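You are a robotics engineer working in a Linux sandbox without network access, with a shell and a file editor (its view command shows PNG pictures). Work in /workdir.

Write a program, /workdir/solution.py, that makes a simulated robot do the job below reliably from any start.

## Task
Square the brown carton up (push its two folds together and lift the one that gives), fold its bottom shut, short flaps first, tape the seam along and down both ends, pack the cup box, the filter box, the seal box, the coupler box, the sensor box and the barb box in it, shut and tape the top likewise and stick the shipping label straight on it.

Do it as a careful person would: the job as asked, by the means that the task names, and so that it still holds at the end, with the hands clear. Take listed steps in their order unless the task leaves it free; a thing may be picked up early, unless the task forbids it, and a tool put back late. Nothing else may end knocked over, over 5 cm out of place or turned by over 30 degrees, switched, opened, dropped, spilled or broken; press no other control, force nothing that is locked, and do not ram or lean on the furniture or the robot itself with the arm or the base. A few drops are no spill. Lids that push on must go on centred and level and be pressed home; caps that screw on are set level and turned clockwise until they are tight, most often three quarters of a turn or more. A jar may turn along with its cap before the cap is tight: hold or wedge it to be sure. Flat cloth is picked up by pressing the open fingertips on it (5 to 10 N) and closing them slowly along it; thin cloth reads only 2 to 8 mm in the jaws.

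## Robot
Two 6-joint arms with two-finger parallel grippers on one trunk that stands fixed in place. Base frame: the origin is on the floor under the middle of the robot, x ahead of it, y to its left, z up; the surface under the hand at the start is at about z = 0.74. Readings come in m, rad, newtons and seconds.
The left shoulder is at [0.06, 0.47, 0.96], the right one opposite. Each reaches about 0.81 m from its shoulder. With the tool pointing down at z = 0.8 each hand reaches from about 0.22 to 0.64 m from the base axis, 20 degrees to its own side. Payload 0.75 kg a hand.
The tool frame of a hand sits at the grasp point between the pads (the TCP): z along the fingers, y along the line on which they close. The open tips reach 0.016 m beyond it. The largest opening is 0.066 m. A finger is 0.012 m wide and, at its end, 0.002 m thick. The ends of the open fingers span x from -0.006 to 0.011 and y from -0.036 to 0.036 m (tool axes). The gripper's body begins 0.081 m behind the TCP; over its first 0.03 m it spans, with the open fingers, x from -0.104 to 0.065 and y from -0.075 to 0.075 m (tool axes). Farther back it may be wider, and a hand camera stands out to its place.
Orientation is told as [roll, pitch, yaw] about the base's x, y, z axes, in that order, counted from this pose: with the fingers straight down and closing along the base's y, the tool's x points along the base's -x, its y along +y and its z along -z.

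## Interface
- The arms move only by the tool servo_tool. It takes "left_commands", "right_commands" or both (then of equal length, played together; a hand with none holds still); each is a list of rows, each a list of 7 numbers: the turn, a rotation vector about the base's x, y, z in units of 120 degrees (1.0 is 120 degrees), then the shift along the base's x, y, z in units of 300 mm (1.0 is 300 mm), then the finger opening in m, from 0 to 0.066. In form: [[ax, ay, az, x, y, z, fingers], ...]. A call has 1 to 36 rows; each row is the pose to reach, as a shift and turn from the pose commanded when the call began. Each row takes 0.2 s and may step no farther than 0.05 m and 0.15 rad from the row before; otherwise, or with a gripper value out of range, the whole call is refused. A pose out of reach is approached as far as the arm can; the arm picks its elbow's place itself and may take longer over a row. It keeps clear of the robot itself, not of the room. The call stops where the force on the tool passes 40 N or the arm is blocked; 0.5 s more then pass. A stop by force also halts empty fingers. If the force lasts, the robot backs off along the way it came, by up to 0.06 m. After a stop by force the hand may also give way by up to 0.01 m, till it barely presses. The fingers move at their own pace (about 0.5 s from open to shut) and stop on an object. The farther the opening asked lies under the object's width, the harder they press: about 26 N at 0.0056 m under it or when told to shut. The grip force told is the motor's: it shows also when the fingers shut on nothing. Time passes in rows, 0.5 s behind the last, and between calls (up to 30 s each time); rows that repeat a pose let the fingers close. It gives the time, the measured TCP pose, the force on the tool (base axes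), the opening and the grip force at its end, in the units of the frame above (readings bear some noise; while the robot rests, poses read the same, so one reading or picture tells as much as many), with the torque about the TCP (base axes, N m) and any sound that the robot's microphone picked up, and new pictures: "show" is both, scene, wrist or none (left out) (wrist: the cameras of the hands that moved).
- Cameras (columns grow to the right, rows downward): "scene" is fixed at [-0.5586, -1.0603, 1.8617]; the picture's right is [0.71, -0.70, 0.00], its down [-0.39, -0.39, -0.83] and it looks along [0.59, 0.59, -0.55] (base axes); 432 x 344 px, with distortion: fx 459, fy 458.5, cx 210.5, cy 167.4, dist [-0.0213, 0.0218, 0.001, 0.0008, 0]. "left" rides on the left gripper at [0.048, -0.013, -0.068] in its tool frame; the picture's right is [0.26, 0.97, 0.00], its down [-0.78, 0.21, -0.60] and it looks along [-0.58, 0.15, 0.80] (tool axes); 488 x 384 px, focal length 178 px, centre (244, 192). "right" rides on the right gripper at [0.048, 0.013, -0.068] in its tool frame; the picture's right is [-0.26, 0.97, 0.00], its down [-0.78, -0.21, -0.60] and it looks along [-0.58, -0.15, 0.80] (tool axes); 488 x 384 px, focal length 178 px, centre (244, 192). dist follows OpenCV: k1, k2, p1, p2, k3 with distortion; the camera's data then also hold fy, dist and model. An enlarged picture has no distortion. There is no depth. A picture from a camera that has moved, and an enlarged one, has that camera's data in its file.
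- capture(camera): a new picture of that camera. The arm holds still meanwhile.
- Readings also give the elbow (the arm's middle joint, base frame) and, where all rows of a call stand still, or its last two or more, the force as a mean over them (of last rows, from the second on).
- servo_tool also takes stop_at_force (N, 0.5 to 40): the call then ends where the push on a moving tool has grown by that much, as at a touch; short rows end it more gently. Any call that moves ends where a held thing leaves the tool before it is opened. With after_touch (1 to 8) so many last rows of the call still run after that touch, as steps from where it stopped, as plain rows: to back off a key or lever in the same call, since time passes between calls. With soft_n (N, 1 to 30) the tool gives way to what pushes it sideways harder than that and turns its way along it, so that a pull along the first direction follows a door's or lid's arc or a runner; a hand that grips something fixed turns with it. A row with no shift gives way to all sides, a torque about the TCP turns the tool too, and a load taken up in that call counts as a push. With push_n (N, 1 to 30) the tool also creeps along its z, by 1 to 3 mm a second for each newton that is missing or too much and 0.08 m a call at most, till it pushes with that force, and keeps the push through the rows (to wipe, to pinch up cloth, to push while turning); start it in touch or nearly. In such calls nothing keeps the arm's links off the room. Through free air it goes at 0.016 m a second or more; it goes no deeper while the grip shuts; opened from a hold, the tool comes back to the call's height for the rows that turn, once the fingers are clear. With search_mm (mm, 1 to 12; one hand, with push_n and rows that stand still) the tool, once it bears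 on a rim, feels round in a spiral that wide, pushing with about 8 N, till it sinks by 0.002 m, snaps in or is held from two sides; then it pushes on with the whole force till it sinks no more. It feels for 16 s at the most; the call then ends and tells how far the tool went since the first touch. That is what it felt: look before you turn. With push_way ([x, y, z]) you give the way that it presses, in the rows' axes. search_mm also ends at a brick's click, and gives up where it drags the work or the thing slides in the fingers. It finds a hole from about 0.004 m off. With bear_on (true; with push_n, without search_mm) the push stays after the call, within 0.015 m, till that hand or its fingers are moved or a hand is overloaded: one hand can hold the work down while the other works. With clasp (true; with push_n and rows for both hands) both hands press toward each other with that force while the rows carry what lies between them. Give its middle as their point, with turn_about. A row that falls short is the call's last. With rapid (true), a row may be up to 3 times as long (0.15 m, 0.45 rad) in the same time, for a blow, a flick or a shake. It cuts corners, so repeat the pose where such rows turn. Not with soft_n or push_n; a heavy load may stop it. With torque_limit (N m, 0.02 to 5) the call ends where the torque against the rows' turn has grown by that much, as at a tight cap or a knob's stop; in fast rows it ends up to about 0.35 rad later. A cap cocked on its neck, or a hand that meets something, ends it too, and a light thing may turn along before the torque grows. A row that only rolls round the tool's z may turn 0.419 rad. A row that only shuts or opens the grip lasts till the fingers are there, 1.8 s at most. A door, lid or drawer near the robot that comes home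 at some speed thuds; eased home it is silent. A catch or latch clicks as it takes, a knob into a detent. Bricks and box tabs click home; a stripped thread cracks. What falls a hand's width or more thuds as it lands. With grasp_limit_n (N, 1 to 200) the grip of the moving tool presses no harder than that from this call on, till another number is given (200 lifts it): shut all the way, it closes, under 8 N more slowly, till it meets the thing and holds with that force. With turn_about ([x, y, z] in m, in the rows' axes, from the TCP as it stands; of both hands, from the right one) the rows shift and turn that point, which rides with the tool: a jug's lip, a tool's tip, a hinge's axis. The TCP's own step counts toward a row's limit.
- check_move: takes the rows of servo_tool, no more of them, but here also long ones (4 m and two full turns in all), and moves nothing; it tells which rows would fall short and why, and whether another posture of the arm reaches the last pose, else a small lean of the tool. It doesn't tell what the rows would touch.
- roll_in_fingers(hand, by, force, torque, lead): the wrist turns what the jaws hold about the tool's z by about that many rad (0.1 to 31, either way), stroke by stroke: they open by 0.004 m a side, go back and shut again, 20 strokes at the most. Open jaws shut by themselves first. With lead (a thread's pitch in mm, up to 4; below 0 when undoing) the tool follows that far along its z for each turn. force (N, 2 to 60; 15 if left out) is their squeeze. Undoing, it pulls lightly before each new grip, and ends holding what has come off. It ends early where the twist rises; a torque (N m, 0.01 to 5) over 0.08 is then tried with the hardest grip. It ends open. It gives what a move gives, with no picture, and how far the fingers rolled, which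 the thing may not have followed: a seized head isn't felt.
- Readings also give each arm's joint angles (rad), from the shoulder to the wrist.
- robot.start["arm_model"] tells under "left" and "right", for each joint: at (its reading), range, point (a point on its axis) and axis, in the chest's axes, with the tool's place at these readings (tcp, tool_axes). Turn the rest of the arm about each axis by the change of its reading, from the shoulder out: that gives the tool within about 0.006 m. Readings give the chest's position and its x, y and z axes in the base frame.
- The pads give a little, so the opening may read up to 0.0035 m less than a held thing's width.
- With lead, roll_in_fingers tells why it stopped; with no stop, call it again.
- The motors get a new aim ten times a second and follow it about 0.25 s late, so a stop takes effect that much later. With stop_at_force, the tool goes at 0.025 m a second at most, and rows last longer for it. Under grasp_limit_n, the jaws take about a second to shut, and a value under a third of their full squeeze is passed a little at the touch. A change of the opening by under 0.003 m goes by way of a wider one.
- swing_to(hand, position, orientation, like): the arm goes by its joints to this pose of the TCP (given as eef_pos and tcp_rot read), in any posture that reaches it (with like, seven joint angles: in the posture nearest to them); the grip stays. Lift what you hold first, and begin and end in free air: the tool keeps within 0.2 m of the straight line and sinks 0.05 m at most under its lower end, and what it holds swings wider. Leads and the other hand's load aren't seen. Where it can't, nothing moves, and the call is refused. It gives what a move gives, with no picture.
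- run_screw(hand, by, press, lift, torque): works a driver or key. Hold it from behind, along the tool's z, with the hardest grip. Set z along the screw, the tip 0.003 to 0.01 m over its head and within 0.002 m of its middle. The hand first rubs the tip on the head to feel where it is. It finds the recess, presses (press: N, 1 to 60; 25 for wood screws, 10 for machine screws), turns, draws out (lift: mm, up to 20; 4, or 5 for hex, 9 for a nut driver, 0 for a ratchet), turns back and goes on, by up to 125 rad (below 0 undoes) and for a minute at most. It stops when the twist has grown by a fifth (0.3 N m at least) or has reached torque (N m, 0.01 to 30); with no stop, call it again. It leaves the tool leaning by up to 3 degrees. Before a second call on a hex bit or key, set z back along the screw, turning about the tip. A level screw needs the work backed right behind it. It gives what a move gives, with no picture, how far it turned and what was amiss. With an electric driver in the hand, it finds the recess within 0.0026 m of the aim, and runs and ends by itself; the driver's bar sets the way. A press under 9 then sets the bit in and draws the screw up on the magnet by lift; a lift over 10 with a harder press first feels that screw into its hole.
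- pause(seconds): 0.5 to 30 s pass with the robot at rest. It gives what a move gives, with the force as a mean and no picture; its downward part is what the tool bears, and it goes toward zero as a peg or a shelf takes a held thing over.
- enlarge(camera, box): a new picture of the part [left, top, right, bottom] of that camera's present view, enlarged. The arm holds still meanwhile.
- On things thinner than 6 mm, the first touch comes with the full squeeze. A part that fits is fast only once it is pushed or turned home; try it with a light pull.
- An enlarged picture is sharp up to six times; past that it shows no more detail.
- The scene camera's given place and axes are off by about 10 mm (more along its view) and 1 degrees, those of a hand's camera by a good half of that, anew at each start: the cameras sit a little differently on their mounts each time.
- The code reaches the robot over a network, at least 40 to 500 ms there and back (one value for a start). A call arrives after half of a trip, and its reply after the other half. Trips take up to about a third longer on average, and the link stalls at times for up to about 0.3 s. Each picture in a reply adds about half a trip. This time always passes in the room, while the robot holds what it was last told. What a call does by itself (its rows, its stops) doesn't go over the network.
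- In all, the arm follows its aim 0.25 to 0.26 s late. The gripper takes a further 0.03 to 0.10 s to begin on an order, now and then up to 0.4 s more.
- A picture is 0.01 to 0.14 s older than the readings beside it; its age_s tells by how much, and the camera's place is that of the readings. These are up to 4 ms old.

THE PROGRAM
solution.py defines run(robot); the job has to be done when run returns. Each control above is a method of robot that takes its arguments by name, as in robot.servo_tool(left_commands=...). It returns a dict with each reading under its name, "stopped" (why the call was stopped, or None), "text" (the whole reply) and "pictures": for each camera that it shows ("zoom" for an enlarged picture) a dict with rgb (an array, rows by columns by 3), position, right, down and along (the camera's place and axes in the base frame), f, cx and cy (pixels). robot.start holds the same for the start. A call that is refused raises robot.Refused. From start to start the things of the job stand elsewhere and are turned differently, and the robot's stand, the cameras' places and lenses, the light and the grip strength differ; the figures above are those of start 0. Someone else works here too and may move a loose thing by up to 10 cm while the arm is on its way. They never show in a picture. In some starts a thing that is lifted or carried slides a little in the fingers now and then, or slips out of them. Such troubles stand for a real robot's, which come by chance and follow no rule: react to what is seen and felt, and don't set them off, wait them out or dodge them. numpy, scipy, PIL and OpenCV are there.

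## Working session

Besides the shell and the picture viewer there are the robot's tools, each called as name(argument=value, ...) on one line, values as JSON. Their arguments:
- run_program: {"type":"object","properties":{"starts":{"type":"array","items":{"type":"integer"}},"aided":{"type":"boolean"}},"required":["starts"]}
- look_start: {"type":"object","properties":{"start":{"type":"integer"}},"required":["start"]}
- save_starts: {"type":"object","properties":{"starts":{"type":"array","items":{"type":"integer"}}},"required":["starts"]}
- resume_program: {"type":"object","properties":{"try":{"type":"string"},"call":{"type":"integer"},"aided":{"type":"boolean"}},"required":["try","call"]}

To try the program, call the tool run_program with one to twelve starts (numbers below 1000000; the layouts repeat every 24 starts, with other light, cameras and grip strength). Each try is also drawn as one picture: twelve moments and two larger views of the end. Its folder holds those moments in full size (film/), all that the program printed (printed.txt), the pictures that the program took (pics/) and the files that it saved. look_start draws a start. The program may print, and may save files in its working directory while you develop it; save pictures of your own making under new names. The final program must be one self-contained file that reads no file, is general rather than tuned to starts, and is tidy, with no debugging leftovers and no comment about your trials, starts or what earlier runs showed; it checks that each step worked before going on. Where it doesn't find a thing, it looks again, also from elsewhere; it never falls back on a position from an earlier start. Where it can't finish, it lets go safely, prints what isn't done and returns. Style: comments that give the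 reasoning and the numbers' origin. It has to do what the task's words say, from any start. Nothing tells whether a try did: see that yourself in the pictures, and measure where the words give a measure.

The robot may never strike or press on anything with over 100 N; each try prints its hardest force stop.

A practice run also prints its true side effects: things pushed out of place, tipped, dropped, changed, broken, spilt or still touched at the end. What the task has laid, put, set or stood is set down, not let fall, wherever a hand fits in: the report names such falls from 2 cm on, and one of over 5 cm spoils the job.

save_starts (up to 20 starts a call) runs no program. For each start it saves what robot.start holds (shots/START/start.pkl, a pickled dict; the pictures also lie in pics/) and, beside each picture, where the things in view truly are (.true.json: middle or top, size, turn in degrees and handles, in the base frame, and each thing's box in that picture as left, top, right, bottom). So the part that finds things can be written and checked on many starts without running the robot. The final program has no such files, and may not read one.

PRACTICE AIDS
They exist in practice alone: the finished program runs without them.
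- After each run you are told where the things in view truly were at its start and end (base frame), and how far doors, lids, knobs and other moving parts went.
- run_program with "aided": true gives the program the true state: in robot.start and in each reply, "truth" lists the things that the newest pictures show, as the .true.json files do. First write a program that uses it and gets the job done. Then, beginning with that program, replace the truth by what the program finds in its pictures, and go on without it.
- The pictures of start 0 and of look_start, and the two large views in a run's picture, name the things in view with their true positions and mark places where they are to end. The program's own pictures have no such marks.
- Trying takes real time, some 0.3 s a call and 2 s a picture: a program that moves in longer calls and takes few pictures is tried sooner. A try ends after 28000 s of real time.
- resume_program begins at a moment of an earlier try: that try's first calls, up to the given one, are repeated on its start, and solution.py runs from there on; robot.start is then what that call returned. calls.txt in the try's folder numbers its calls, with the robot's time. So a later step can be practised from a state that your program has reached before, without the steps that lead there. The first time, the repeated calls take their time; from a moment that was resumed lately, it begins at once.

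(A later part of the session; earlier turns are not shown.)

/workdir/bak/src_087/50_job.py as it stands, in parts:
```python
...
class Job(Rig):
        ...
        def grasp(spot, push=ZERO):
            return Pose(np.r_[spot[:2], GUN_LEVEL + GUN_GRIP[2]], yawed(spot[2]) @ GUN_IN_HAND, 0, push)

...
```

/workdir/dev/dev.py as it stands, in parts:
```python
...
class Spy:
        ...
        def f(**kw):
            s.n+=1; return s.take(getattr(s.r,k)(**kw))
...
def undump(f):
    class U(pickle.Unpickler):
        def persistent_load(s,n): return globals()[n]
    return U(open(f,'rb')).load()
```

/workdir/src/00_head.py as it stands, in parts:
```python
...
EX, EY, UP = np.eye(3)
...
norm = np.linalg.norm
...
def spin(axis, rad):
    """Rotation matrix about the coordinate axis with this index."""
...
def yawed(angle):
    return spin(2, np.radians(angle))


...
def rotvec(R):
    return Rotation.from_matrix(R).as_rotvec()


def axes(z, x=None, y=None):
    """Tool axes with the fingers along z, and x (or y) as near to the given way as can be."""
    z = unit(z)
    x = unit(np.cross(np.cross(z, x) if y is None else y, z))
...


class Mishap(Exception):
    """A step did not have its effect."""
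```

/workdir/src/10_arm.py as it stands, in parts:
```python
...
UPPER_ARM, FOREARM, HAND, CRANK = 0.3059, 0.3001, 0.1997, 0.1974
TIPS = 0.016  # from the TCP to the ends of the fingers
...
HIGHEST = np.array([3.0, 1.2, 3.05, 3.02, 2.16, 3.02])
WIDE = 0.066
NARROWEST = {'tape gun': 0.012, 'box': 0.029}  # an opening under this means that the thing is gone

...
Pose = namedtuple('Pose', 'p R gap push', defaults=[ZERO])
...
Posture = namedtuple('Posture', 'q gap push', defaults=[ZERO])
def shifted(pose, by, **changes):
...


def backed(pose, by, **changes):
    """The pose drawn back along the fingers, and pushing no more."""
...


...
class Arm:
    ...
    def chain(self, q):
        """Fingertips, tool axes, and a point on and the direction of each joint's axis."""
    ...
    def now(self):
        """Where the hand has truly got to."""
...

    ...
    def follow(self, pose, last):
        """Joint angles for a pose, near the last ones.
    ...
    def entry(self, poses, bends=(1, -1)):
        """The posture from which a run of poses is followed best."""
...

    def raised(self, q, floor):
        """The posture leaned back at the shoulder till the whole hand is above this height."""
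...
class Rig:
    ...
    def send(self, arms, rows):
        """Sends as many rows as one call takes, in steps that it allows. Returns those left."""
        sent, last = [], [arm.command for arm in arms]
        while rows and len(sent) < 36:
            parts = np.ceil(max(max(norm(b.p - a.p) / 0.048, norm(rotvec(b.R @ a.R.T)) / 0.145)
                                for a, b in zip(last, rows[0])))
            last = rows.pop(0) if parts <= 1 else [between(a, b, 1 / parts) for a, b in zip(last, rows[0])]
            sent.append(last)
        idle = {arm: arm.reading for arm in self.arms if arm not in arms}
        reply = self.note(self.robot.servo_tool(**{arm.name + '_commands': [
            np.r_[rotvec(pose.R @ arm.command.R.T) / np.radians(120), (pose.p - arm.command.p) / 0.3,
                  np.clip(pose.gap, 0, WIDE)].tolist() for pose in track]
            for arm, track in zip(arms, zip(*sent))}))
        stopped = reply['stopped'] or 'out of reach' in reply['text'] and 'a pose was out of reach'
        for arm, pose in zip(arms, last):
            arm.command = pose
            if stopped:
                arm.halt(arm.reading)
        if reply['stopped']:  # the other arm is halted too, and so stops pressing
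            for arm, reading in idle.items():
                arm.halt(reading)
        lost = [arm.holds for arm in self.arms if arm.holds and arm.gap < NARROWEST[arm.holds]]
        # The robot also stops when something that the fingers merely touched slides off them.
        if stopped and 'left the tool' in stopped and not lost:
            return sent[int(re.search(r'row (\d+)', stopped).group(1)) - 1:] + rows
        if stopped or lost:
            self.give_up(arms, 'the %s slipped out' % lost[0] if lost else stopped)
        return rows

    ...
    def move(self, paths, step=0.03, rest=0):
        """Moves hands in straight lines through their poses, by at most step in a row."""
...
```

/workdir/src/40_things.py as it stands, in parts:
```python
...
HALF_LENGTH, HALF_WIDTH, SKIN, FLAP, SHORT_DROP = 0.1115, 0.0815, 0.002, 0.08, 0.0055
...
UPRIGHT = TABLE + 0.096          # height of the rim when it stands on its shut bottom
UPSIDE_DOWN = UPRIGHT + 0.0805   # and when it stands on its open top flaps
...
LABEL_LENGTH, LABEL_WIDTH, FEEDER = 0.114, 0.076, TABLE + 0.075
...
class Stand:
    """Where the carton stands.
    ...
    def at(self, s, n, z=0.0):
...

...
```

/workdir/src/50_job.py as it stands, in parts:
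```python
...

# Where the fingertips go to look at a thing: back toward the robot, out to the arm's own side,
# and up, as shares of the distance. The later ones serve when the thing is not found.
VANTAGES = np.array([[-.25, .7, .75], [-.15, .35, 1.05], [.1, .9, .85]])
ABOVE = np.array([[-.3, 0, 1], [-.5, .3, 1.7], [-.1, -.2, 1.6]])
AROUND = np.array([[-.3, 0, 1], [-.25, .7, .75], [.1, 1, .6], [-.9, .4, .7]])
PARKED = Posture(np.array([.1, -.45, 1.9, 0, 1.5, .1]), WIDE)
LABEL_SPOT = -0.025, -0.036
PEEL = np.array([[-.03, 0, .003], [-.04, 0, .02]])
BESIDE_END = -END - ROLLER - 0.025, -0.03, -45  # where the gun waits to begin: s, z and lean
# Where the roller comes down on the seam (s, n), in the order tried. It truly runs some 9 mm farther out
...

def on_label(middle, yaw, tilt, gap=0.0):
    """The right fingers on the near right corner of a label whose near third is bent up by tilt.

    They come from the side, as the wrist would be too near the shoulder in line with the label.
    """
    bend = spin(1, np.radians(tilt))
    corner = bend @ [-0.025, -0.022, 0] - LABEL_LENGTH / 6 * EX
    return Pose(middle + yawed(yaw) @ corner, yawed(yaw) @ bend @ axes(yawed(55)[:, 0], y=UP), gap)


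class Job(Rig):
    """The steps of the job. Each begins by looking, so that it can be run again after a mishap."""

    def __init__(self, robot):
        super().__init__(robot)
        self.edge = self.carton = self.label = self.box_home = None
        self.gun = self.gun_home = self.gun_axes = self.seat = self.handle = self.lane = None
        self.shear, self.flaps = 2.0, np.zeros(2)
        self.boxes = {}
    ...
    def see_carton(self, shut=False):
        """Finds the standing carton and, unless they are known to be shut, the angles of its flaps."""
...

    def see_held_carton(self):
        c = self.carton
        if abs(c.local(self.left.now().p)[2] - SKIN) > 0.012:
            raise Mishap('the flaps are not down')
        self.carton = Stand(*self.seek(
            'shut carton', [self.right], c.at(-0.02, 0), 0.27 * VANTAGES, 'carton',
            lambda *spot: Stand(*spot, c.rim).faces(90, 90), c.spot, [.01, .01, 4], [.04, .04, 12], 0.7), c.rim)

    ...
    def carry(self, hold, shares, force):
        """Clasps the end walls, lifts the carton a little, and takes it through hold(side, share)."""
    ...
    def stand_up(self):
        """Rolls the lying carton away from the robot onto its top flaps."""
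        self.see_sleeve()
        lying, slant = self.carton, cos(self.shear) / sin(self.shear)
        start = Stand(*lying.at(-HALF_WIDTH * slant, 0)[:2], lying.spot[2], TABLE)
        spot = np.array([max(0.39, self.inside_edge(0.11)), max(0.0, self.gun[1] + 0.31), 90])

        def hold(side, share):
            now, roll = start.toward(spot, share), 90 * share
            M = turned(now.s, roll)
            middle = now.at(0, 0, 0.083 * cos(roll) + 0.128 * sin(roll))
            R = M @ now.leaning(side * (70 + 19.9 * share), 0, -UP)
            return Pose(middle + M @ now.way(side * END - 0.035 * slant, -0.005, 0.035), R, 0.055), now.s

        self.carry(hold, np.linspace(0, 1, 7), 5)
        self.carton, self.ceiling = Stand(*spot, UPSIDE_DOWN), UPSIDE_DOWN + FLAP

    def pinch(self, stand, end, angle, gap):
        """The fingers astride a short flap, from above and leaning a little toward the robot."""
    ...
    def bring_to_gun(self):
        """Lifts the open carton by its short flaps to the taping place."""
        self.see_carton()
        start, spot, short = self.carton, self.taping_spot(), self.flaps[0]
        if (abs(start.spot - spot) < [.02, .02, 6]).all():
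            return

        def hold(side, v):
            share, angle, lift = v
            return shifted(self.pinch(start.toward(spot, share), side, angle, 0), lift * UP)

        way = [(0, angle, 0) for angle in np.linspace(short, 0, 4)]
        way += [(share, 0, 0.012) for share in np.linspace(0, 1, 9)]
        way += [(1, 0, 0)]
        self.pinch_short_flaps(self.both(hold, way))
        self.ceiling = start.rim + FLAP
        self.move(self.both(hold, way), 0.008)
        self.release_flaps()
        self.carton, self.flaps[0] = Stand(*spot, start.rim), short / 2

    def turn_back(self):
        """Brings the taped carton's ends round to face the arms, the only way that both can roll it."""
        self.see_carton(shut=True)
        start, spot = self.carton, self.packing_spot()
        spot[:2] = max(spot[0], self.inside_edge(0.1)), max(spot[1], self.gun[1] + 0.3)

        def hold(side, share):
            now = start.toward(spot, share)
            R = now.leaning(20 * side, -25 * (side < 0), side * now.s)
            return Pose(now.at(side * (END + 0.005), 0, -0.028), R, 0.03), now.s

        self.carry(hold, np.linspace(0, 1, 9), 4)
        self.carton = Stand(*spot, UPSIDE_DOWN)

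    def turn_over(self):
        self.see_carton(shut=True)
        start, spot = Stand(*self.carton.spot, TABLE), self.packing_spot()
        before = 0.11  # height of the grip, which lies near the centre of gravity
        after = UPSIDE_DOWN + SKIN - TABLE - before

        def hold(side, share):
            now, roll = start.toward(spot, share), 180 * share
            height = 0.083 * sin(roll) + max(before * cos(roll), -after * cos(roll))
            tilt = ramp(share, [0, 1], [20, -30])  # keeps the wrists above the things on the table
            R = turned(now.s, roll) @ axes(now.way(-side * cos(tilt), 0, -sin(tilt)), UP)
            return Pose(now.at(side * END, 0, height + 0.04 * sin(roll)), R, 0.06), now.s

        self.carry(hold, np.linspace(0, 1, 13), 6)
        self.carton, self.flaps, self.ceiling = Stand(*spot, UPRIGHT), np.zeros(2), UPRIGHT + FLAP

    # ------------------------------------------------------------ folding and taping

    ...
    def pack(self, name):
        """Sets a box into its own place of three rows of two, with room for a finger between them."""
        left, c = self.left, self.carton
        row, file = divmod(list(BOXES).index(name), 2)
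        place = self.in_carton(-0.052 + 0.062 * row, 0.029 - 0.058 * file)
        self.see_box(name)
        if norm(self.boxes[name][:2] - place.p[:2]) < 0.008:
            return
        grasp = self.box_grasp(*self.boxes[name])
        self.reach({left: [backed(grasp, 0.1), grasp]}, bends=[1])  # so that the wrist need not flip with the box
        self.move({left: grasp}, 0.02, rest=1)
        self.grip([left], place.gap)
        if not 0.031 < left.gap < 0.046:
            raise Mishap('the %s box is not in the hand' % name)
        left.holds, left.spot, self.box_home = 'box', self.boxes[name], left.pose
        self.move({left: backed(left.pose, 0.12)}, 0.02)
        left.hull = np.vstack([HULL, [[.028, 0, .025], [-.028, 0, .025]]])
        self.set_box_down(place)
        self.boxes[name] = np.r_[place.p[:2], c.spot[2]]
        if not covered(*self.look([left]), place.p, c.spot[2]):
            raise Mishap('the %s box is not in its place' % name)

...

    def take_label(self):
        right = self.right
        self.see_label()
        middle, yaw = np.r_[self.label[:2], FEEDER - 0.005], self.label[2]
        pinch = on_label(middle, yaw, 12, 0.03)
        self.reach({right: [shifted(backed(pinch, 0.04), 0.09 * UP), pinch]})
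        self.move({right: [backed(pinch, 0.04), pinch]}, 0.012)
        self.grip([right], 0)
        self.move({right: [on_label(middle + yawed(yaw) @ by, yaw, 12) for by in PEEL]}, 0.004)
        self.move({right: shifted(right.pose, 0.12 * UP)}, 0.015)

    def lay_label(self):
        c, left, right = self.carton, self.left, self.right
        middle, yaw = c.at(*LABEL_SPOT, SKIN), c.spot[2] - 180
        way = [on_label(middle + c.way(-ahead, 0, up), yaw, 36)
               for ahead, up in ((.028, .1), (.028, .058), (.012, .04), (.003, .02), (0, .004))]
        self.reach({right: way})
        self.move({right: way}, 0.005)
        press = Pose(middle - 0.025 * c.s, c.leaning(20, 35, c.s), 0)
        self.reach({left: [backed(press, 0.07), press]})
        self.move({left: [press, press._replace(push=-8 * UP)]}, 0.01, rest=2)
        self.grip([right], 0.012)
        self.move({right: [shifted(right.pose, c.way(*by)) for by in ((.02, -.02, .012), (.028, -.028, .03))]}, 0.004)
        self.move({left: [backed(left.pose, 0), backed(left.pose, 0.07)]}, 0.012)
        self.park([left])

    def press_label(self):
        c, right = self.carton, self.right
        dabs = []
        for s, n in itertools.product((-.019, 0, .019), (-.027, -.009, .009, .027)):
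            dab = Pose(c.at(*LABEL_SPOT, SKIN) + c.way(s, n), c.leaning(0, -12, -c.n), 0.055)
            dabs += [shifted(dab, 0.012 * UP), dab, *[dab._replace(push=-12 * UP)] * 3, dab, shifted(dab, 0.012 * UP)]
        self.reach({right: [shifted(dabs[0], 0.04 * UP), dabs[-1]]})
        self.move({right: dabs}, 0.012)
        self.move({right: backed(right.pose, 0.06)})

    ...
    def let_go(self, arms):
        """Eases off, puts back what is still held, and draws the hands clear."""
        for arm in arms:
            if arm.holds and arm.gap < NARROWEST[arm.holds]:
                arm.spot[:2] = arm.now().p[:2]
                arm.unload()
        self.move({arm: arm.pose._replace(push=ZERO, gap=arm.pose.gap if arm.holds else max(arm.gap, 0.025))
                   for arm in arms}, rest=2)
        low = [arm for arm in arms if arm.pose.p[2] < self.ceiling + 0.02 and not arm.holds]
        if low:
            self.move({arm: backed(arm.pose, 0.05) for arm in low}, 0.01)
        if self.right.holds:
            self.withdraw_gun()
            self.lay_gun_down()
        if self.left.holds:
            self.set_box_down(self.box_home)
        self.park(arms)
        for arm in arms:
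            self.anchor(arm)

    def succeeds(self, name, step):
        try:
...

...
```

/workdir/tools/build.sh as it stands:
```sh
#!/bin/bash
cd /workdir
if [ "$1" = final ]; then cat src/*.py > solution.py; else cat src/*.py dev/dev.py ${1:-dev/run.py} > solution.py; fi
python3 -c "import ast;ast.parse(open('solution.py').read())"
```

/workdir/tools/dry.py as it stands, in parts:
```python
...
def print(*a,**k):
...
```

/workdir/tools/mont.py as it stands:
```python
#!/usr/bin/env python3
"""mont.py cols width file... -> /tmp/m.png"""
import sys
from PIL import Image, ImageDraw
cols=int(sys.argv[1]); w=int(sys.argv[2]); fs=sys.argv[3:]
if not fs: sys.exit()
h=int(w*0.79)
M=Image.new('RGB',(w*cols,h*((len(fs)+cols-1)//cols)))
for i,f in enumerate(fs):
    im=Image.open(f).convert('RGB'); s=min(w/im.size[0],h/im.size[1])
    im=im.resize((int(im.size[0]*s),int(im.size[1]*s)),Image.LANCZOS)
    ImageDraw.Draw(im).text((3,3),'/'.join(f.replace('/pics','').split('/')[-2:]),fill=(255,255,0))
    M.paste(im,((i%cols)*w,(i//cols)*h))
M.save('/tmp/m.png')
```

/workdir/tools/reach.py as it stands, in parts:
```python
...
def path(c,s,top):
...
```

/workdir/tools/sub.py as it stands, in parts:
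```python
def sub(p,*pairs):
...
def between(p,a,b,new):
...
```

View /tmp/m.png

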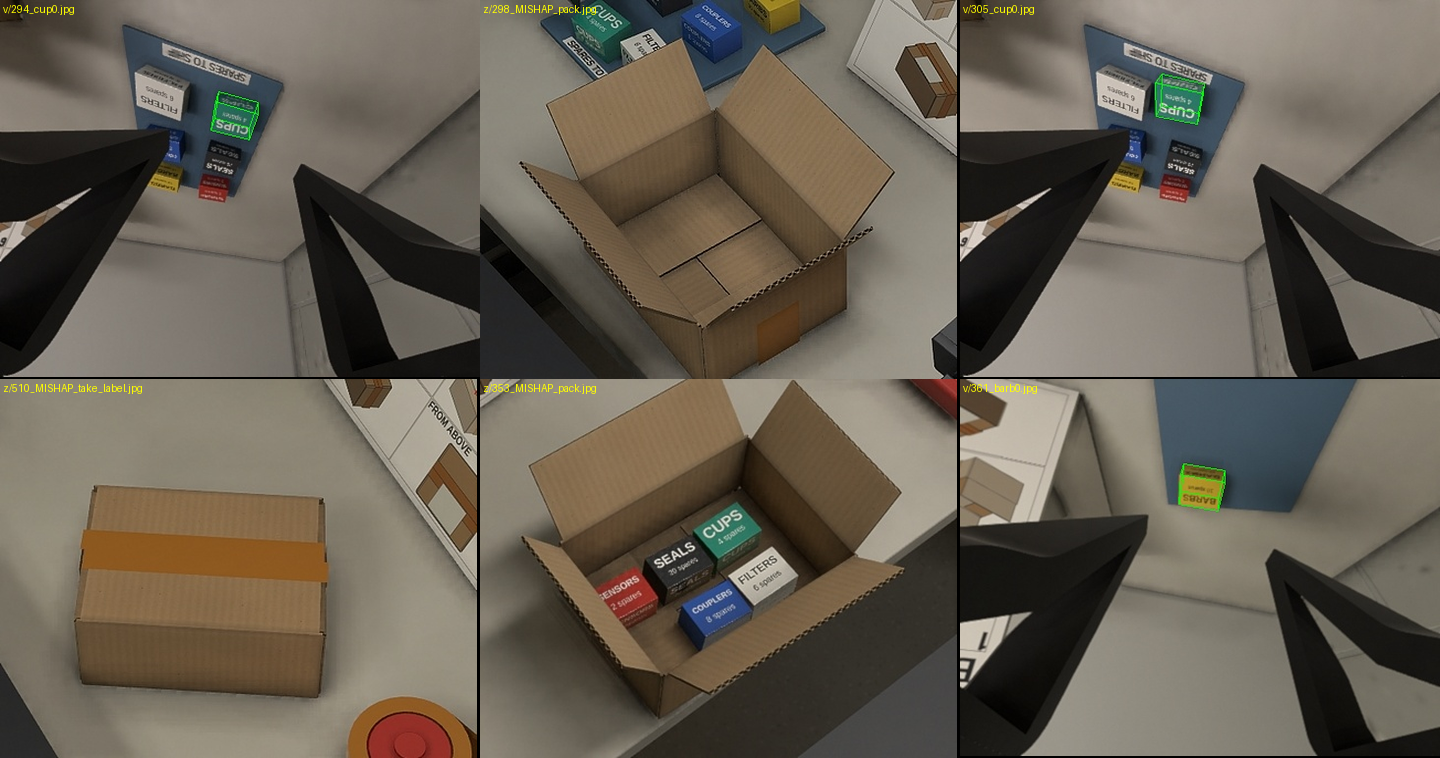

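```bash
cd /workdir; cat > /tmp/t.py <<'EOF'
import os,glob
src=''.join(open('src/'+f).read() for f in sorted(os.listdir('src')) if f.endswith('.py'))
exec(src); exec(open('dev/dev.py').read())
rows=[]
for r in glob.glob('runs/09[37]_start*'):
    n=os.path.basename(r); f=max(glob.glob('states/%s_*.pkl'%n),key=lambda f:int(f.split('_')[-1][:-4]))
    d=undump(f)[0]; L=d['label']; a=d['right']; c=d['carton']
    m=np.r_[L[:2],FEEDER-.005]; yaw=L[2]; pinch=on_label(m,yaw,12,.03)
    P=[backed(pinch,.04),pinch]+[on_label(m+yawed(yaw)@by,yaw,12) for by in PEEL]+[on_label(c.at(*LABEL_SPOT,SKIN+.004),c.spot[2]-180,36)]
    W=[p.p-.216*p.R[:,2] for p in P]
    rows.append((W[3][0],n[9:],L.round(3),[(1e3*w).round().astype(int).tolist() for w in W[::1] if 1][0::3]+[(1e3*W[4]).round().astype(int).tolist()], a.entry(P[:2]).q.round(2)))
for r in sorted(rows)[:11]: print(*r[1:])
EOF
python3 /tmp/t.py; ls runs/097_start59/film | head -20
```

```text
60 [  0.424  -0.516 -14.897] [[183, -692, 846], [175, -656, 861], [172, -124, 930]] [-1.06  0.73  2.38  1.36  1.46 -1.36]
18 [ 0.397 -0.464 -3.886] [[195, -683, 846], [180, -649, 861], [165, -135, 930]] [-1.    0.73  2.39  1.23  1.46 -1.37]
59 [  0.428  -0.411 -14.024] [[190, -591, 846], [181, -555, 861], [168, -116, 930]] [-0.74  0.75  2.63  1.69  1.48 -1.64]
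68 [ 0.4   -0.461 -0.542] [[211, -691, 846], [194, -658, 861], [163, -132, 930]] [-0.97  0.74  2.33  1.2   1.48 -1.33]
1 [  0.467  -0.442 -25.359] [[199, -571, 846], [197, -534, 861], [164, -127, 930]] [-0.63  0.77  2.64 -1.14 -1.56  1.5 ]
61 [  0.46   -0.539 -14.806] [[220, -715, 846], [211, -679, 861], [189, -134, 930]] [-0.99  0.73  2.25  1.42  1.47 -1.24]
10 [ 0.417 -0.433 -0.184] [[229, -665, 846], [212, -632, 861], [164, -123, 930]] [-0.85  0.73  2.37  1.31  1.46 -1.35]
3 [ 0.413 -0.449  2.14 ] [[235, -688, 846], [216, -656, 861], [161, -122, 930]] [-0.89  0.74  2.29  1.23  1.49 -1.29]
16 [ 0.426 -0.425  0.751] [[242, -660, 846], [224, -627, 861], [166, -123, 930]] [-0.8   0.72  2.35  1.34  1.47 -1.33]
48 [  0.476  -0.47  -14.804] [[236, -646, 846], [227, -610, 861], [160, -124, 930]] [-0.78  0.73  2.4  -1.5  -1.45  1.75]
62 [  0.5    -0.416 -24.3  ] [[234, -551, 846], [231, -513, 861], [179, -130, 930]] [-0.43  0.75  2.58 -0.96 -1.56  1.59]
00_0s.png
01_37s.png
02_79s.png
03_128s.png
04_184s.png
05_266s.png
06_416s.png
07_583s.png
08_770s.png
09_904s.png
10_1058s.png
11_1182s.png
```

```bash
cd /workdir; grep -h "out of reach," runs/*/out.txt | sed 's/^ *\[[0-9]*\]//; s/out of reach, approached as far as the arm can//' | cut -c1-260 | sort | uniq | awk 'NR%2==1' | head -24
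```

```text
 r r snapr r <-6 p-21> r r rr rr <-9 p0> r <-4 p4> r rr r <-7 p-0> r  [532] right hand : row 4 (row 4: the arm would meet the robot's body; short by 0.003 m and 0.017 rad); rip
 right hand : row 1 (row 1: the arm would meet the robot's body; short by 0.004 m and 0.017 rad)
 right hand : row 1 (row 1: the arm would meet the robot's body; short by 0.007 m and 0.0 rad)
 right hand : row 1 (row 1: the arm would meet the robot's body; short by 0.012 m and 0.0 rad)
 right hand : row 4 (row 4: the arm would meet the robot's body; short by 0.004 m and 0.0 rad); stops so far: 1
 right hand : row 9 (row 9: the arm would meet the robot's body; short by 0.009 m and 0.017 rad)
chest axes: [[1.0, 0.0, 0.0001], [0.0, 1.0, 0.0], [-0.0001, 0.0, 1.0]] dict_keys(['stopped', 'text', 't', 'left_eef_pos', 'left_tcp_rot', 'left_contact_force', 'left_wrist_torque', 'left_finger_gap', 'left_grasp_force', 'left_joint angles', 'left_elbow', 'righ
```

```bash
cd /workdir; cat > /tmp/e.py <<'EOF'
exec(open('tools/sub.py').read())
sub(A,("""        if stopped or lost:
            self.give_up""","""        # A call ends, too, where the arm is kept a few mm farther from the robot's body than asked.
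        short = re.search(r'row (\\d+):.*short by ([\\d.]+) m', reply['text'])
        if stopped and short and float(short.group(2)) < 0.015 and not (lost or reply['stopped']):
            return sent[int(short.group(1)):] + rows
        if stopped or lost:
            self.give_up"""))
between(J,"def on_label(middle","class Job(Rig)","")
sub(J,("""# Where the fingertips go to look at a thing: back toward the robot, out to the arm's own side,
# and up, as shares of the distance. The later ones serve when the thing is not found.
VANTAGES = np.array([[-.25, .7, .75], [-.15, .35, 1.05], [.1, .9, .85]])
ABOVE = np.array([[-.3, 0, 1], [-.5, .3, 1.7], [-.1, -.2, 1.6]])
AROUND = np.array([[-.3, 0, 1], [-.25, .7, .75], [.1, 1, .6], [-.9, .4, .7]])
PARKED = Posture(np.array([.1, -.45, 1.9, 0, 1.5, .1]), WIDE)
LABEL_SPOT = -0.025, -0.036
PEEL = np.array([[-.03, 0, .003], [-.04, 0, .02]])
""","""# Where the fingertips go to look at a thing: ahead of it, out to the arm's own side, and up,
# as shares of the distance. The later ones serve when the thing is not found.
VANTAGES = np.array([[-.25, .7, .75], [-.15, .35, 1.05], [.1, .9, .85]])         # for the carton
ABOVE = np.array([[-.3, 0, 1], [-.5, .3, 1.7], [-.1, -.2, 1.6]])                 # for what lies flat
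AROUND = np.array([[-.3, 0, 1], [-.25, .7, .75], [.1, 1, .6], [-.9, .4, .7]])    # for what has fallen
PARKED = Posture(np.array([.1, -.45, 1.9, 0, 1.5, .1]), WIDE)  # high in front of the arm's own shoulder
LABEL_SPOT = -0.025, -0.036  # s and n: on top and lengthwise, as the poster shows it
# The label is drawn level over the feeder's edge till it is free of its backing, and only then raised.
PEEL = np.array([[-.03, 0, .003], [-.04, 0, .02]])
"""),
("""        self.move({left: grasp}, 0.02, rest=1)
        self.grip""","""        self.move({left: grasp}, 0.02, rest=1)
        if (grasp.p - left.now().p) @ grasp.R[:, 2] > 0.01:
            raise Mishap('a finger has come down on something')
        self.grip"""),
("""    def take_label(self):
        right = self.right
""","""    def on_label(self, middle, yaw, tilt, gap=0.0):
        \"\"\"The right fingers on the near right corner of the label, whose near third is bent up by tilt.

        They come slantwise from the side, or the wrist would be too near the shoulder; and the more
        so the nearer the feeder stands, to keep the wrist 0.05 m ahead of the robot's platform.
        \"\"\"
        bend = spin(1, np.radians(tilt))
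        corner = bend @ [-0.025, -0.022, 0] - LABEL_LENGTH / 6 * EX
        room = self.label[0] - LABEL_LENGTH / 6 - 0.025 + PEEL[-1, 0] - PLATFORM - 0.05
        slant = np.clip(np.degrees(np.arccos(min(1, room / (HAND + TIPS)))) - self.label[2], 55, 72)
        return Pose(middle + yawed(yaw) @ corner, yawed(yaw) @ bend @ axes(yawed(slant)[:, 0], y=UP), gap)

    def take_label(self):
        \"\"\"Pinches the end that overhangs the feeder, and peels the label off.\"\"\"
        right, on_label = self.right, self.on_label
"""),
("""    def lay_label(self):
        c, left, right = self.carton, self.left, self.right
        middle, yaw = c.at(*LABEL_SPOT, SKIN), c.spot[2] - 180
        way = [on_label(""","""    def lay_label(self):
        \"\"\"Drapes the label on the carton, its hanging end first.

        The glue sticks to the lower finger, so the left hand pins the label down while the right lets go.
        \"\"\"
        c, left, right = self.carton, self.left, self.right
        middle, yaw = c.at(*LABEL_SPOT, SKIN), c.spot[2] - 180
        way = [self.on_label("""),
("""    def press_label(self):
""","""    def press_label(self):
        \"\"\"Dabs the label down all over with both fingertips, from the end that is stuck already.\"\"\"
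"""))
sub(A,("""WIDE = 0.066
""","""WIDE = 0.066     # the largest opening
PLATFORM = 0.16  # x of the front of the platform on which the arms stand
"""))
EOF
python3 /tmp/e.py; grep -n -B4 -A3 'class Job' src/50_job.py; cat tools/sub.py
```

```text
21-    """The pose that puts the fingertip which lies toward side on the point."""
22-    return Pose(point - R[:, 1] * np.sign(R[:, 1] @ side) * (gap / 2 + 0.001), R, gap, push)
23-
24-
25:class Job(Rig):
26-    """The steps of the job. Each begins by looking, so that it can be run again after a mishap."""
27-
28-    def __init__(self, robot):
def sub(p,*pairs):
    s=open(p).read()
    for a,b in pairs:
        assert s.count(a)==1,(a,s.count(a)); s=s.replace(a,b)
    open(p,'w').write(s)
def between(p,a,b,new):
    s=open(p).read(); i=s.index(a); j=s.index(b,i); open(p,'w').write(s[:i]+new+s[j:])
J='/workdir/src/50_job.py'; A='/workdir/src/10_arm.py'; V='/workdir/src/30_vision.py'; TH='/workdir/src/40_things.py'
```

```bash
cd /workdir; cat > /tmp/e.py <<'EOF'
exec(open('tools/sub.py').read())
sub(J,("""        if low:
            self.move({arm: backed(arm.pose, 0.05) for arm in low}, 0.01)
""","""        if low:  # if that way is barred, parking takes them straight up
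            self.succeeds('draw back', lambda: self.move({arm: backed(arm.pose, 0.05) for arm in low}, 0.01))
"""),
("""    def see_held_carton(self):
""","""    def check_arrival(self, spot, shut=False):
        self.carton = Stand(*spot, self.carton.rim)
        self.see_carton(shut)
        if (abs(self.carton.spot - spot) > [.025, .025, 8]).any():
            raise Mishap('the carton has slipped on the way')

    def see_held_carton(self):
        \"\"\"Finds the carton with the right camera alone, while the left hand holds its flaps shut.\"\"\"
"""),
("""        self.carton, self.ceiling = Stand(*spot, UPSIDE_DOWN), UPSIDE_DOWN + FLAP
""","""        self.carton, self.ceiling = Stand(*spot, UPSIDE_DOWN), UPSIDE_DOWN + FLAP
        self.see_carton()
"""),
("""        self.carton, self.flaps[0] = Stand(*spot, start.rim), short / 2
""","""        self.flaps[0] = short / 2
        self.check_arrival(spot)
"""),
("""        self.carry(hold, np.linspace(0, 1, 9), 4)
        self.carton = Stand(*spot, UPSIDE_DOWN)
""","""        self.carry(hold, np.linspace(0, 1, 9), 4)
        self.check_arrival(spot, shut=True)
"""),
("""        self.carton, self.flaps, self.ceiling = Stand(*spot, UPRIGHT), np.zeros(2), UPRIGHT + FLAP
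""","""        self.carton, self.flaps, self.ceiling = Stand(*spot, UPRIGHT), np.zeros(2), UPRIGHT + FLAP
        self.see_carton()
"""))
EOF
python3 /tmp/e.py; cat > dev/cfg.py <<'EOF'
plan='rest(16)'
EOF
tools/build.sh; grep -h "check_tape" runs/097_start{59,60}/out.txt runs/093_start{1,18}/out.txt | grep -o '\[[0-9]*\] [0-9]*s check_tape'
```

```text
[249] 553s check_tape
[501] 1151s check_tape
[239] 508s check_tape
[515] 1142s check_tape
[243] 614s check_tape
[486] 1280s check_tape
[250] 584s check_tape
[513] 1245s check_tape
```

resume_program(try="097_start59", call=501, aided=true)

```text
start 59: the program ran to its end; ended at 1288 s after 42 calls; force stops 0; side effects: none; picture: runs/098_start59/film.png
truly, at the start (base frame, m): cup box middle [0.444, 0.5, 0.765], turned -43.0 degrees; brown carton inside top [0.378, 0.221, 0.823], turned -103.0 degrees; filter box middle [0.51, 0.431, 0.765], turned -50.0 degrees; seal box middle [0.501, 0.556, 0.765], turned -48.0 degrees; coupler box middle [0.568, 0.487, 0.765], turned -41.0 degrees; sensor box middle [0.559, 0.612, 0.765], turned -42.0 degrees; barb box middle [0.625, 0.543, 0.765], turned -49.0 degrees; shipping label middle [0.427, -0.411, 0.815], turned -104.0 degrees; brown carton back bottom flap middle [0.296, 0.076, 0.751], turned to 0.0 degrees (shut 90.0, open 0.0); brown carton back wall middle [0.382, 0.055, 0.751], turned to 178.0 degrees (shut 90.0, open 0.0); brown carton back top flap middle [0.469, 0.035, 0.751], turned to 0.0 degrees (shut 90.0, open 0.0); brown carton front bottom flap middle [0.332, 0.231, 0.742], turned to 0.0 degrees (shut 90.0, open 0.0); brown carton left bottom flap middle [0.343, 0.26, 0.748], turned to 0.0 degrees (shut 90.0, open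 0.0); brown carton left wall middle [0.426, 0.24, 0.748], turned to 2.0 degrees (shut 90.0, open 0.0); red tape gun middle [0.413, -0.22, 0.769], turned -16.0 degrees; brown carton front top flap middle [0.505, 0.191, 0.742], turned to 0.0 degrees (shut 90.0, open 0.0)
truly, at the end (base frame, m): brown carton middle [0.439, 0.089, 0.79], turned -34.0 degrees; shipping label middle [0.4, -0.025, 0.84], turned -121.0 degrees; label feeder middle [0.452, -0.417, 0.777], turned -103.0 degrees; red tape gun middle [0.416, -0.233, 0.769], turned -16.0 degrees; parts board middle [0.529, 0.516, 0.744], turned -46.0 degrees
truly, parts that move: brown carton back bottom flap turns from 90 (shut) to 0 (open) degrees: 0 at the start, -6.2 to 90.3 on the way, 90 at the end; brown carton back wall turns from 90 (shut) to 0 (open) degrees: 178 at the start, 45 to 178 on the way, 91.6 at the end; brown carton back top flap turns from 90 (shut) to 0 (open) degrees: 0 at the start, -87.2 to 90.3 on the way, 90.1 at the end; brown carton front bottom flap turns from 90 (shut) to 0 (open) degrees: 0 at the start, 0 to 90.3 on the way, 90 at the end; brown carton left bottom flap turns from 90 (shut) to 0 (open) degrees: 0 at the start, -9.7 to 96.9 on the way, 89.7 at the end; brown carton left wall turns from 90 (shut) to 0 (open) degrees: 2 at the start, 2 to 135 on the way, 88.4 at the end; brown carton front top flap turns from 90 (shut) to 0 (open) degrees: 0 at the start, -90 to 90.3 on the way, 89.9 at the end; brown carton left top flap turns from 90 (shut) to 0 (open) degrees: 0 at the start, -71.5 to 98.2 on the way, 89.8 at the end
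```

```bash
cd /workdir; cat runs/$(ls runs | tail -1)/out.txt
```

```text
resumed 501 dt -0.6 dq 0.002
[513] 1182s take_label C 435 81 790 y-35 t90 b[shut] t[shut] sq
[524] 1215s lay_label C 436 81 790 y-35 t90 label 394 -33 841 y-122 t0 [0.84, 0.842]
[536] 1274s press_label C 439 89 790 y-34 t90 label 400 -25 840 y-121 t0 [0.84, 0.84]
   label -27 -38 1.4 q0.93
[542] 1283s stick_label label 400 -25 840 y-121 t0 [0.84, 0.84]
real 116s
```

View /workdir/runs/097_start61/film.png

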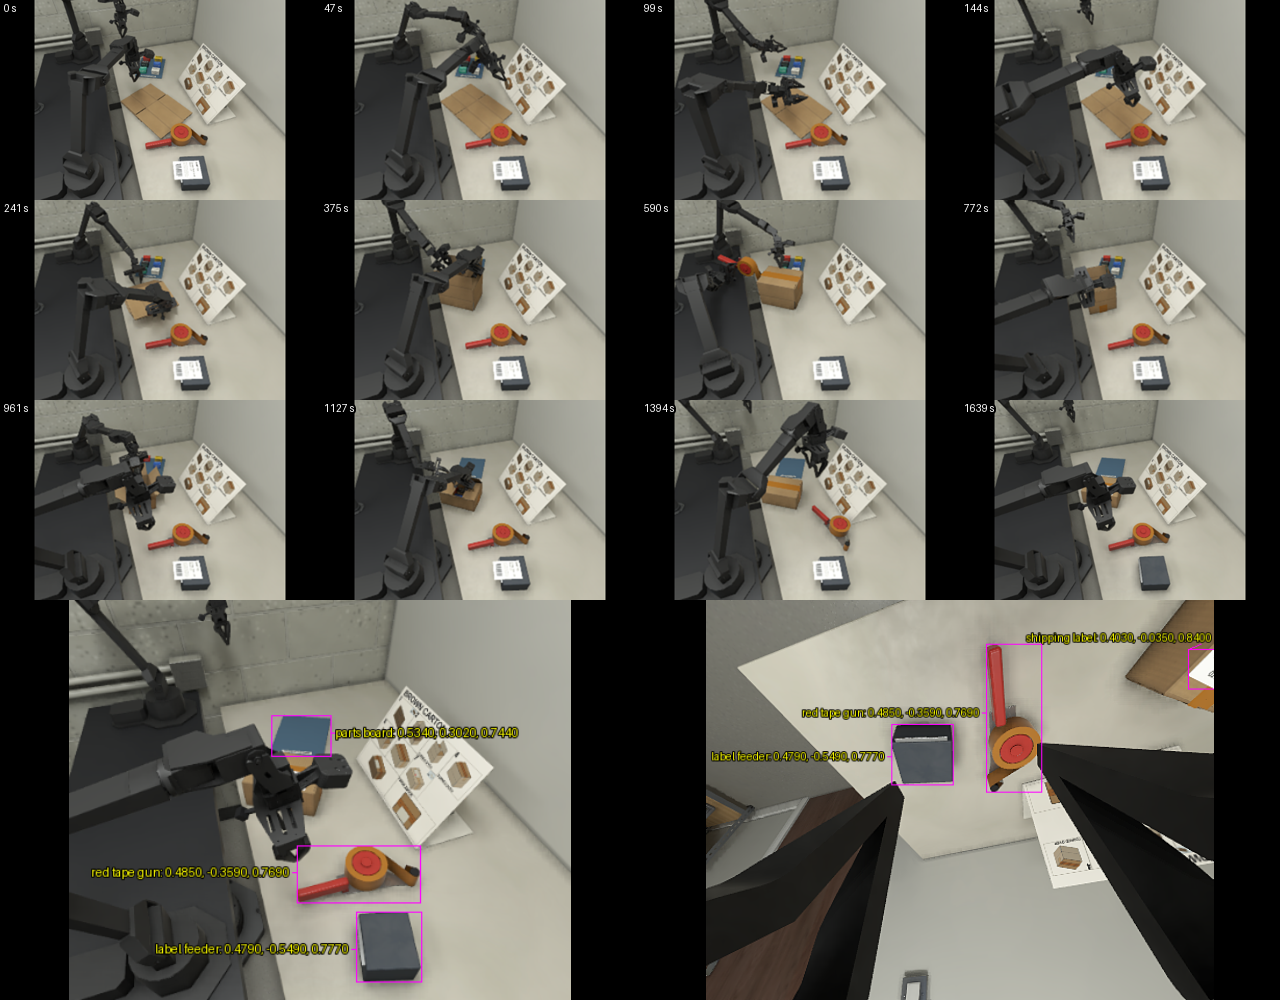

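```bash
cd /workdir; ls pics exp | head -40; ls runs | head -8; ls runs/001*/pics | head -20
```

```text
exp:
__pycache__
common.py

pics:
003_start9
004_start15
004_start18
004_start2
004_start7
005_start20
006_start19
006_start20ls: cannot access 'runs/001*/pics': No such file or directory
```

```bash
cd /workdir; ls runs/003_start9/pics runs/004_start2/pics runs/005_start20/pics| head -50
```

```text
runs/003_start9/pics:
000_left.json
000_left.png
000_right.json
000_right.png
000_scene.json
000_scene.png
001_zoom.json
001_zoom.png
002_zoom.json
002_zoom.png
003_zoom.json
003_zoom.png
004_zoom.json
004_zoom.png
005_zoom.json
005_zoom.png
006_zoom.json
006_zoom.png

runs/004_start2/pics:
000_left.json
000_left.png
000_right.json
000_right.png
000_scene.json
000_scene.png
001_zoom.json
001_zoom.png
002_zoom.json
002_zoom.png
003_zoom.json
003_zoom.png

runs/005_start20/pics:
000_left.json
000_left.png
000_right.json
000_right.png
000_scene.json
000_scene.png
```

```bash
cd /workdir; python3 tools/mont.py 3 500 runs/003_start9/pics/00[1-6]_zoom.png
```

```text
(no output)
```

View /tmp/m.png

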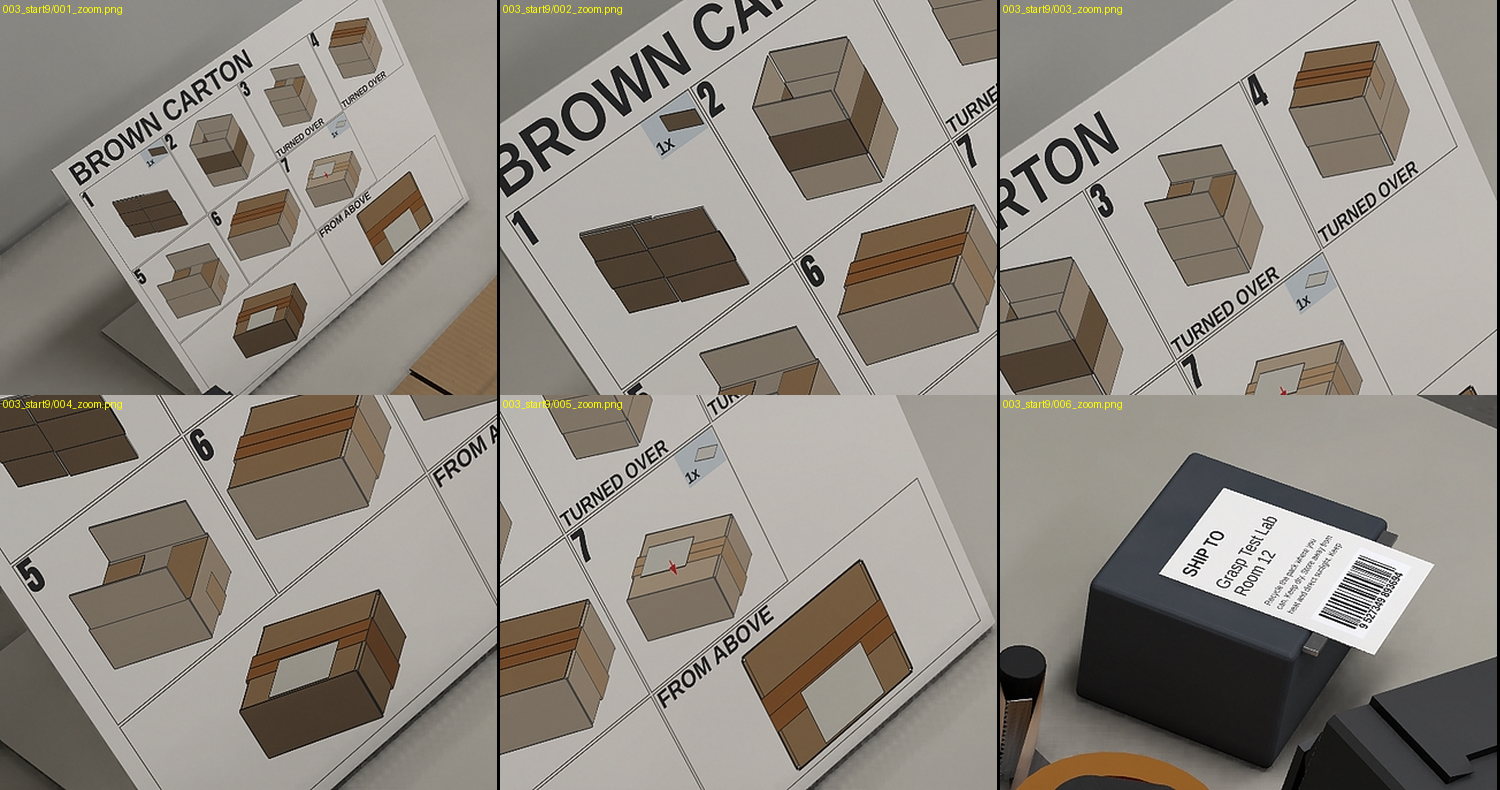

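```bash
cd /workdir; grep -h '^   label' runs/09[37]_*/out.txt | awk '{printf "%s/%s/%s ", $2,$3,$4}'; echo; cat > /tmp/t.py <<'EOF'
import os,glob
src=''.join(open('src/'+f).read() for f in sorted(os.listdir('src')) if f.endswith('.py'))
exec(src); exec(open('dev/dev.py').read())
for r in sorted(glob.glob('runs/09[37]_start*')):
    n=os.path.basename(r); f=max(glob.glob('states/%s_*.pkl'%n),key=lambda f:int(f.split('_')[-1][:-4]))
    job=Job.__new__(Job); S=undump(f); job.__dict__.update(S[0]); c=job.carton; a=job.right; s=n[9:]
    for spot in ((-.025,-.036),(0,-.038)):
        middle,yaw=c.at(*spot,SKIN),c.spot[2]-180
        way=[job.on_label(middle+c.way(-ahead,0,up),yaw,36) for ahead,up in ((.028,.1),(.028,.058),(.012,.04),(.003,.02),(0,.004))]
        way+=[shifted(way[-1],c.way(*by)) for by in ((.02,-.02,.012),(.028,-.028,.03))]
        q=a.entry(way[:5]).q; E=[]
        for p in way: q=a.follow(p,q); E.append(np.degrees(norm(rotvec(a.chain(q)[1]@p.R.T))))
        s+=' | %s %s'%(np.round(E,1)[[0,2,4,6]],q.round(2)[2:])
    T=S[2]
    if 'shipping label' in T: t=T['shipping label']; C=T['brown carton']; s+=' true %s %.0f'%((1e3*(np.array(t['centre'])-C['centre'])@yawed(C['yaw'])).round(),t['yaw']-C['yaw'])
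    print(s)
EOF
python3 /tmp/t.py
```

```text
-27/-32/2.1 -26/-36/1.4 -27/-35/0.1 -28/-35/1.1 -29/-34/0.9 -27/-35/0.5 -25/-36/-0.5 -27/-32/0.3 -27/-38/-0.4 -27/-35/0.9 -25/-36/0.1 -25/-34/0.4 -27/-35/-0.6 -27/-35/0.0 -26/-40/1.0 -27/-35/0.3 -34/-48/-1.1 -26/-35/0.7 -29/-33/0.6 -27/-39/-1.9 -25/-36/0.2 -28/-34/-0.1 -23/-34/1.3 
1 | [0.2 0.2 0.1 0.2] [ 2.22  0.98 -0.97  1.72] | [0.2 0.2 0.1 0.2] [ 2.18  1.06 -0.99  1.68] true [  28. -113.   50.] -88
10 | [0.3 0.2 0.2 0.3] [ 2.13  1.2  -0.94  1.54] | [0.3 0.2 0.2 0.3] [ 2.09  1.28 -0.97  1.5 ] true [  27. -117.   50.] -89
15 | [0.3 0.2 0.2 0.3] [ 2.13  1.13 -0.9   1.54] | [0.3 0.2 0.2 0.3] [ 2.1   1.21 -0.93  1.51] true [  28. -115.   50.] -89
16 | [0.3 0.2 0.2 0.3] [ 2.13  1.21 -0.94  1.52] | [0.3 0.2 0.2 0.3] [ 2.09  1.29 -0.97  1.49] true [  28. -115.   50.] -89
17 | [0.3 0.2 0.2 0.3] [ 2.14  1.15 -0.91  1.55] | [0.3 0.2 0.2 0.3] [ 2.11  1.22 -0.94  1.51] true [  30. -115.   50.] -90
18 | [0.2 0.2 0.1 0.2] [ 2.28  0.81 -1.    1.83] | [0.2 0.2 0.1 0.2] [ 2.25  0.91 -1.01  1.79] true [  29. -115.   50.] -88
21 | [0.3 0.2 0.2 0.3] [ 2.15  1.21 -0.94  1.54] | [0.3 0.2 0.2 0.3] [ 2.11  1.28 -0.97  1.5 ] true [  27. -118.   50.] -90
22 | [0.3 0.2 0.2 0.3] [ 2.16  1.16 -0.92  1.55] | [0.3 0.2 0.2 0.3] [ 2.12  1.24 -0.95  1.51] true [  29. -113.   50.] -89
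23 | [0.3 0.2 0.2 0.3] [ 2.15  1.17 -0.93  1.56] | [0.3 0.2 0.2 0.3] [ 2.11  1.25 -0.96  1.52] true [  28. -120.   50.] -90
3 | [0.3 0.2 0.2 0.3] [ 2.12  1.23 -0.95  1.53] | [0.3 0.2 0.2 0.3] [ 2.08  1.3  -0.98  1.49] true [  28. -115.   50.] -89
5 | [0.3 0.2 0.2 0.3] [ 2.16  1.16 -0.93  1.56] | [0.3 0.2 0.2 0.3] [ 2.13  1.24 -0.96  1.52] true [  28. -118.   50.] -90
8 | [0.3 0.2 0.2 0.3] [ 2.02  1.19 -0.88  1.48] | [0.3 0.2 0.2 0.3] [ 1.99  1.26 -0.91  1.44] true [  27. -115.   50.] -89
48 | [0.3 0.2 0.2 0.3] [ 2.13  1.25 -0.96  1.52] | [0.3 0.2 0.2 0.3] [ 2.09  1.33 -0.99  1.49] true [  28. -117.   50.] -91
50 | [0.3 0.2 0.2 0.3] [ 2.15  1.2  -0.94  1.55] | [0.3 0.2 0.2 0.3] [ 2.12  1.28 -0.97  1.51] true [  28. -118.   50.] -90
52 | [0.3 0.2 0.2 0.3] [ 2.1   1.16 -0.9   1.52] | [0.3 0.2 0.2 0.3] [ 2.07  1.24 -0.93  1.49] true [  28. -118.   50.] -88
54 | [0.3 0.2 0.2 0.3] [ 2.13  1.21 -0.95  1.53] | [0.3 0.2 0.2 0.3] [ 2.1   1.29 -0.97  1.5 ] true [  28. -114.   50.] -89
55 | [0.3 0.2 0.2 0.3] [ 2.15  1.12 -0.9   1.56] | [0.3 0.2 0.2 0.3] [ 2.12  1.2  -0.93  1.52] true [  38. -129.   50.] -89
57 | [0.3 0.2 0.2 0.3] [ 2.09  1.19 -0.92  1.52] | [0.3 0.2 0.2 0.3] [ 2.05  1.27 -0.95  1.48] true [  26. -117.   50.] -89
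59 | [0.2 0.2 0.1 0.2] [ 2.21  0.84 -0.97  1.79] | [0.2 0.2 0.1 0.2] [ 2.18  0.93 -0.99  1.75] true [ 276. -408.   25.] -69
60 | [0.1 0.1 0.1 0.2] [ 2.25  0.73 -1.    1.87] | [0.2 0.2 0.1 0.2] [ 2.23  0.83 -1.02  1.83] true [  30. -113.   50.] -89
61 | [0.3 0.2 0.1 0.3] [ 2.16  1.01 -0.85  1.6 ] | [0.3 0.2 0.2 0.3] [ 2.14  1.09 -0.88  1.56] true [  30. -120.   50.] -90
62 | [0.3 0.2 0.2 0.3] [ 2.13  1.23 -0.95  1.53] | [0.3 0.2 0.2 0.3] [ 2.09  1.3  -0.98  1.49] true [  27. -117.   50.] -89
67 | [0.3 0.2 0.2 0.3] [ 2.14  1.2  -0.94  1.53] | [0.3 0.2 0.2 0.3] [ 2.1   1.28 -0.97  1.5 ] true [  28. -115.   50.] -90
68 | [0.2 0.2 0.1 0.2] [ 2.23  0.97 -0.97  1.72] | [0.2 0.2 0.1 0.2] [ 2.2   1.06 -0.99  1.68] true [  24. -117.   50.] -89
```

```bash
cd /workdir; tail -8 runs/097_start55/out.txt | cut -c1-200; ls runs/097_start55/v | grep label; python3 tools/mont.py 3 480 $(ls runs/097_start55/v/*label*.jpg) runs/097_start55/z/*lay_label.jpg runs/097_start55/z/*stick_label.jpg $(ls runs/097_start54/v/*label*.jpg)
```

```text
 tint16  tint18 [496] 1151s check_tape
[508] 1182s take_label
[519] 1214s lay_label label 386 -57 841 y-124 t0 [0.84, 0.842]
[531] 1272s press_label C 430 73 790 y-34 t90 label 389 -55 840 y-123 t0 [0.84, 0.84]
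   label -34 -48 -1.1 q0.96
[537] 1280s stick_label label 389 -55 840 y-123 t0 [0.84, 0.84]
Done.
real 1377s
502_label.pkl
502_label0.jpg
536_label.pkl
536_label0.jpg
```

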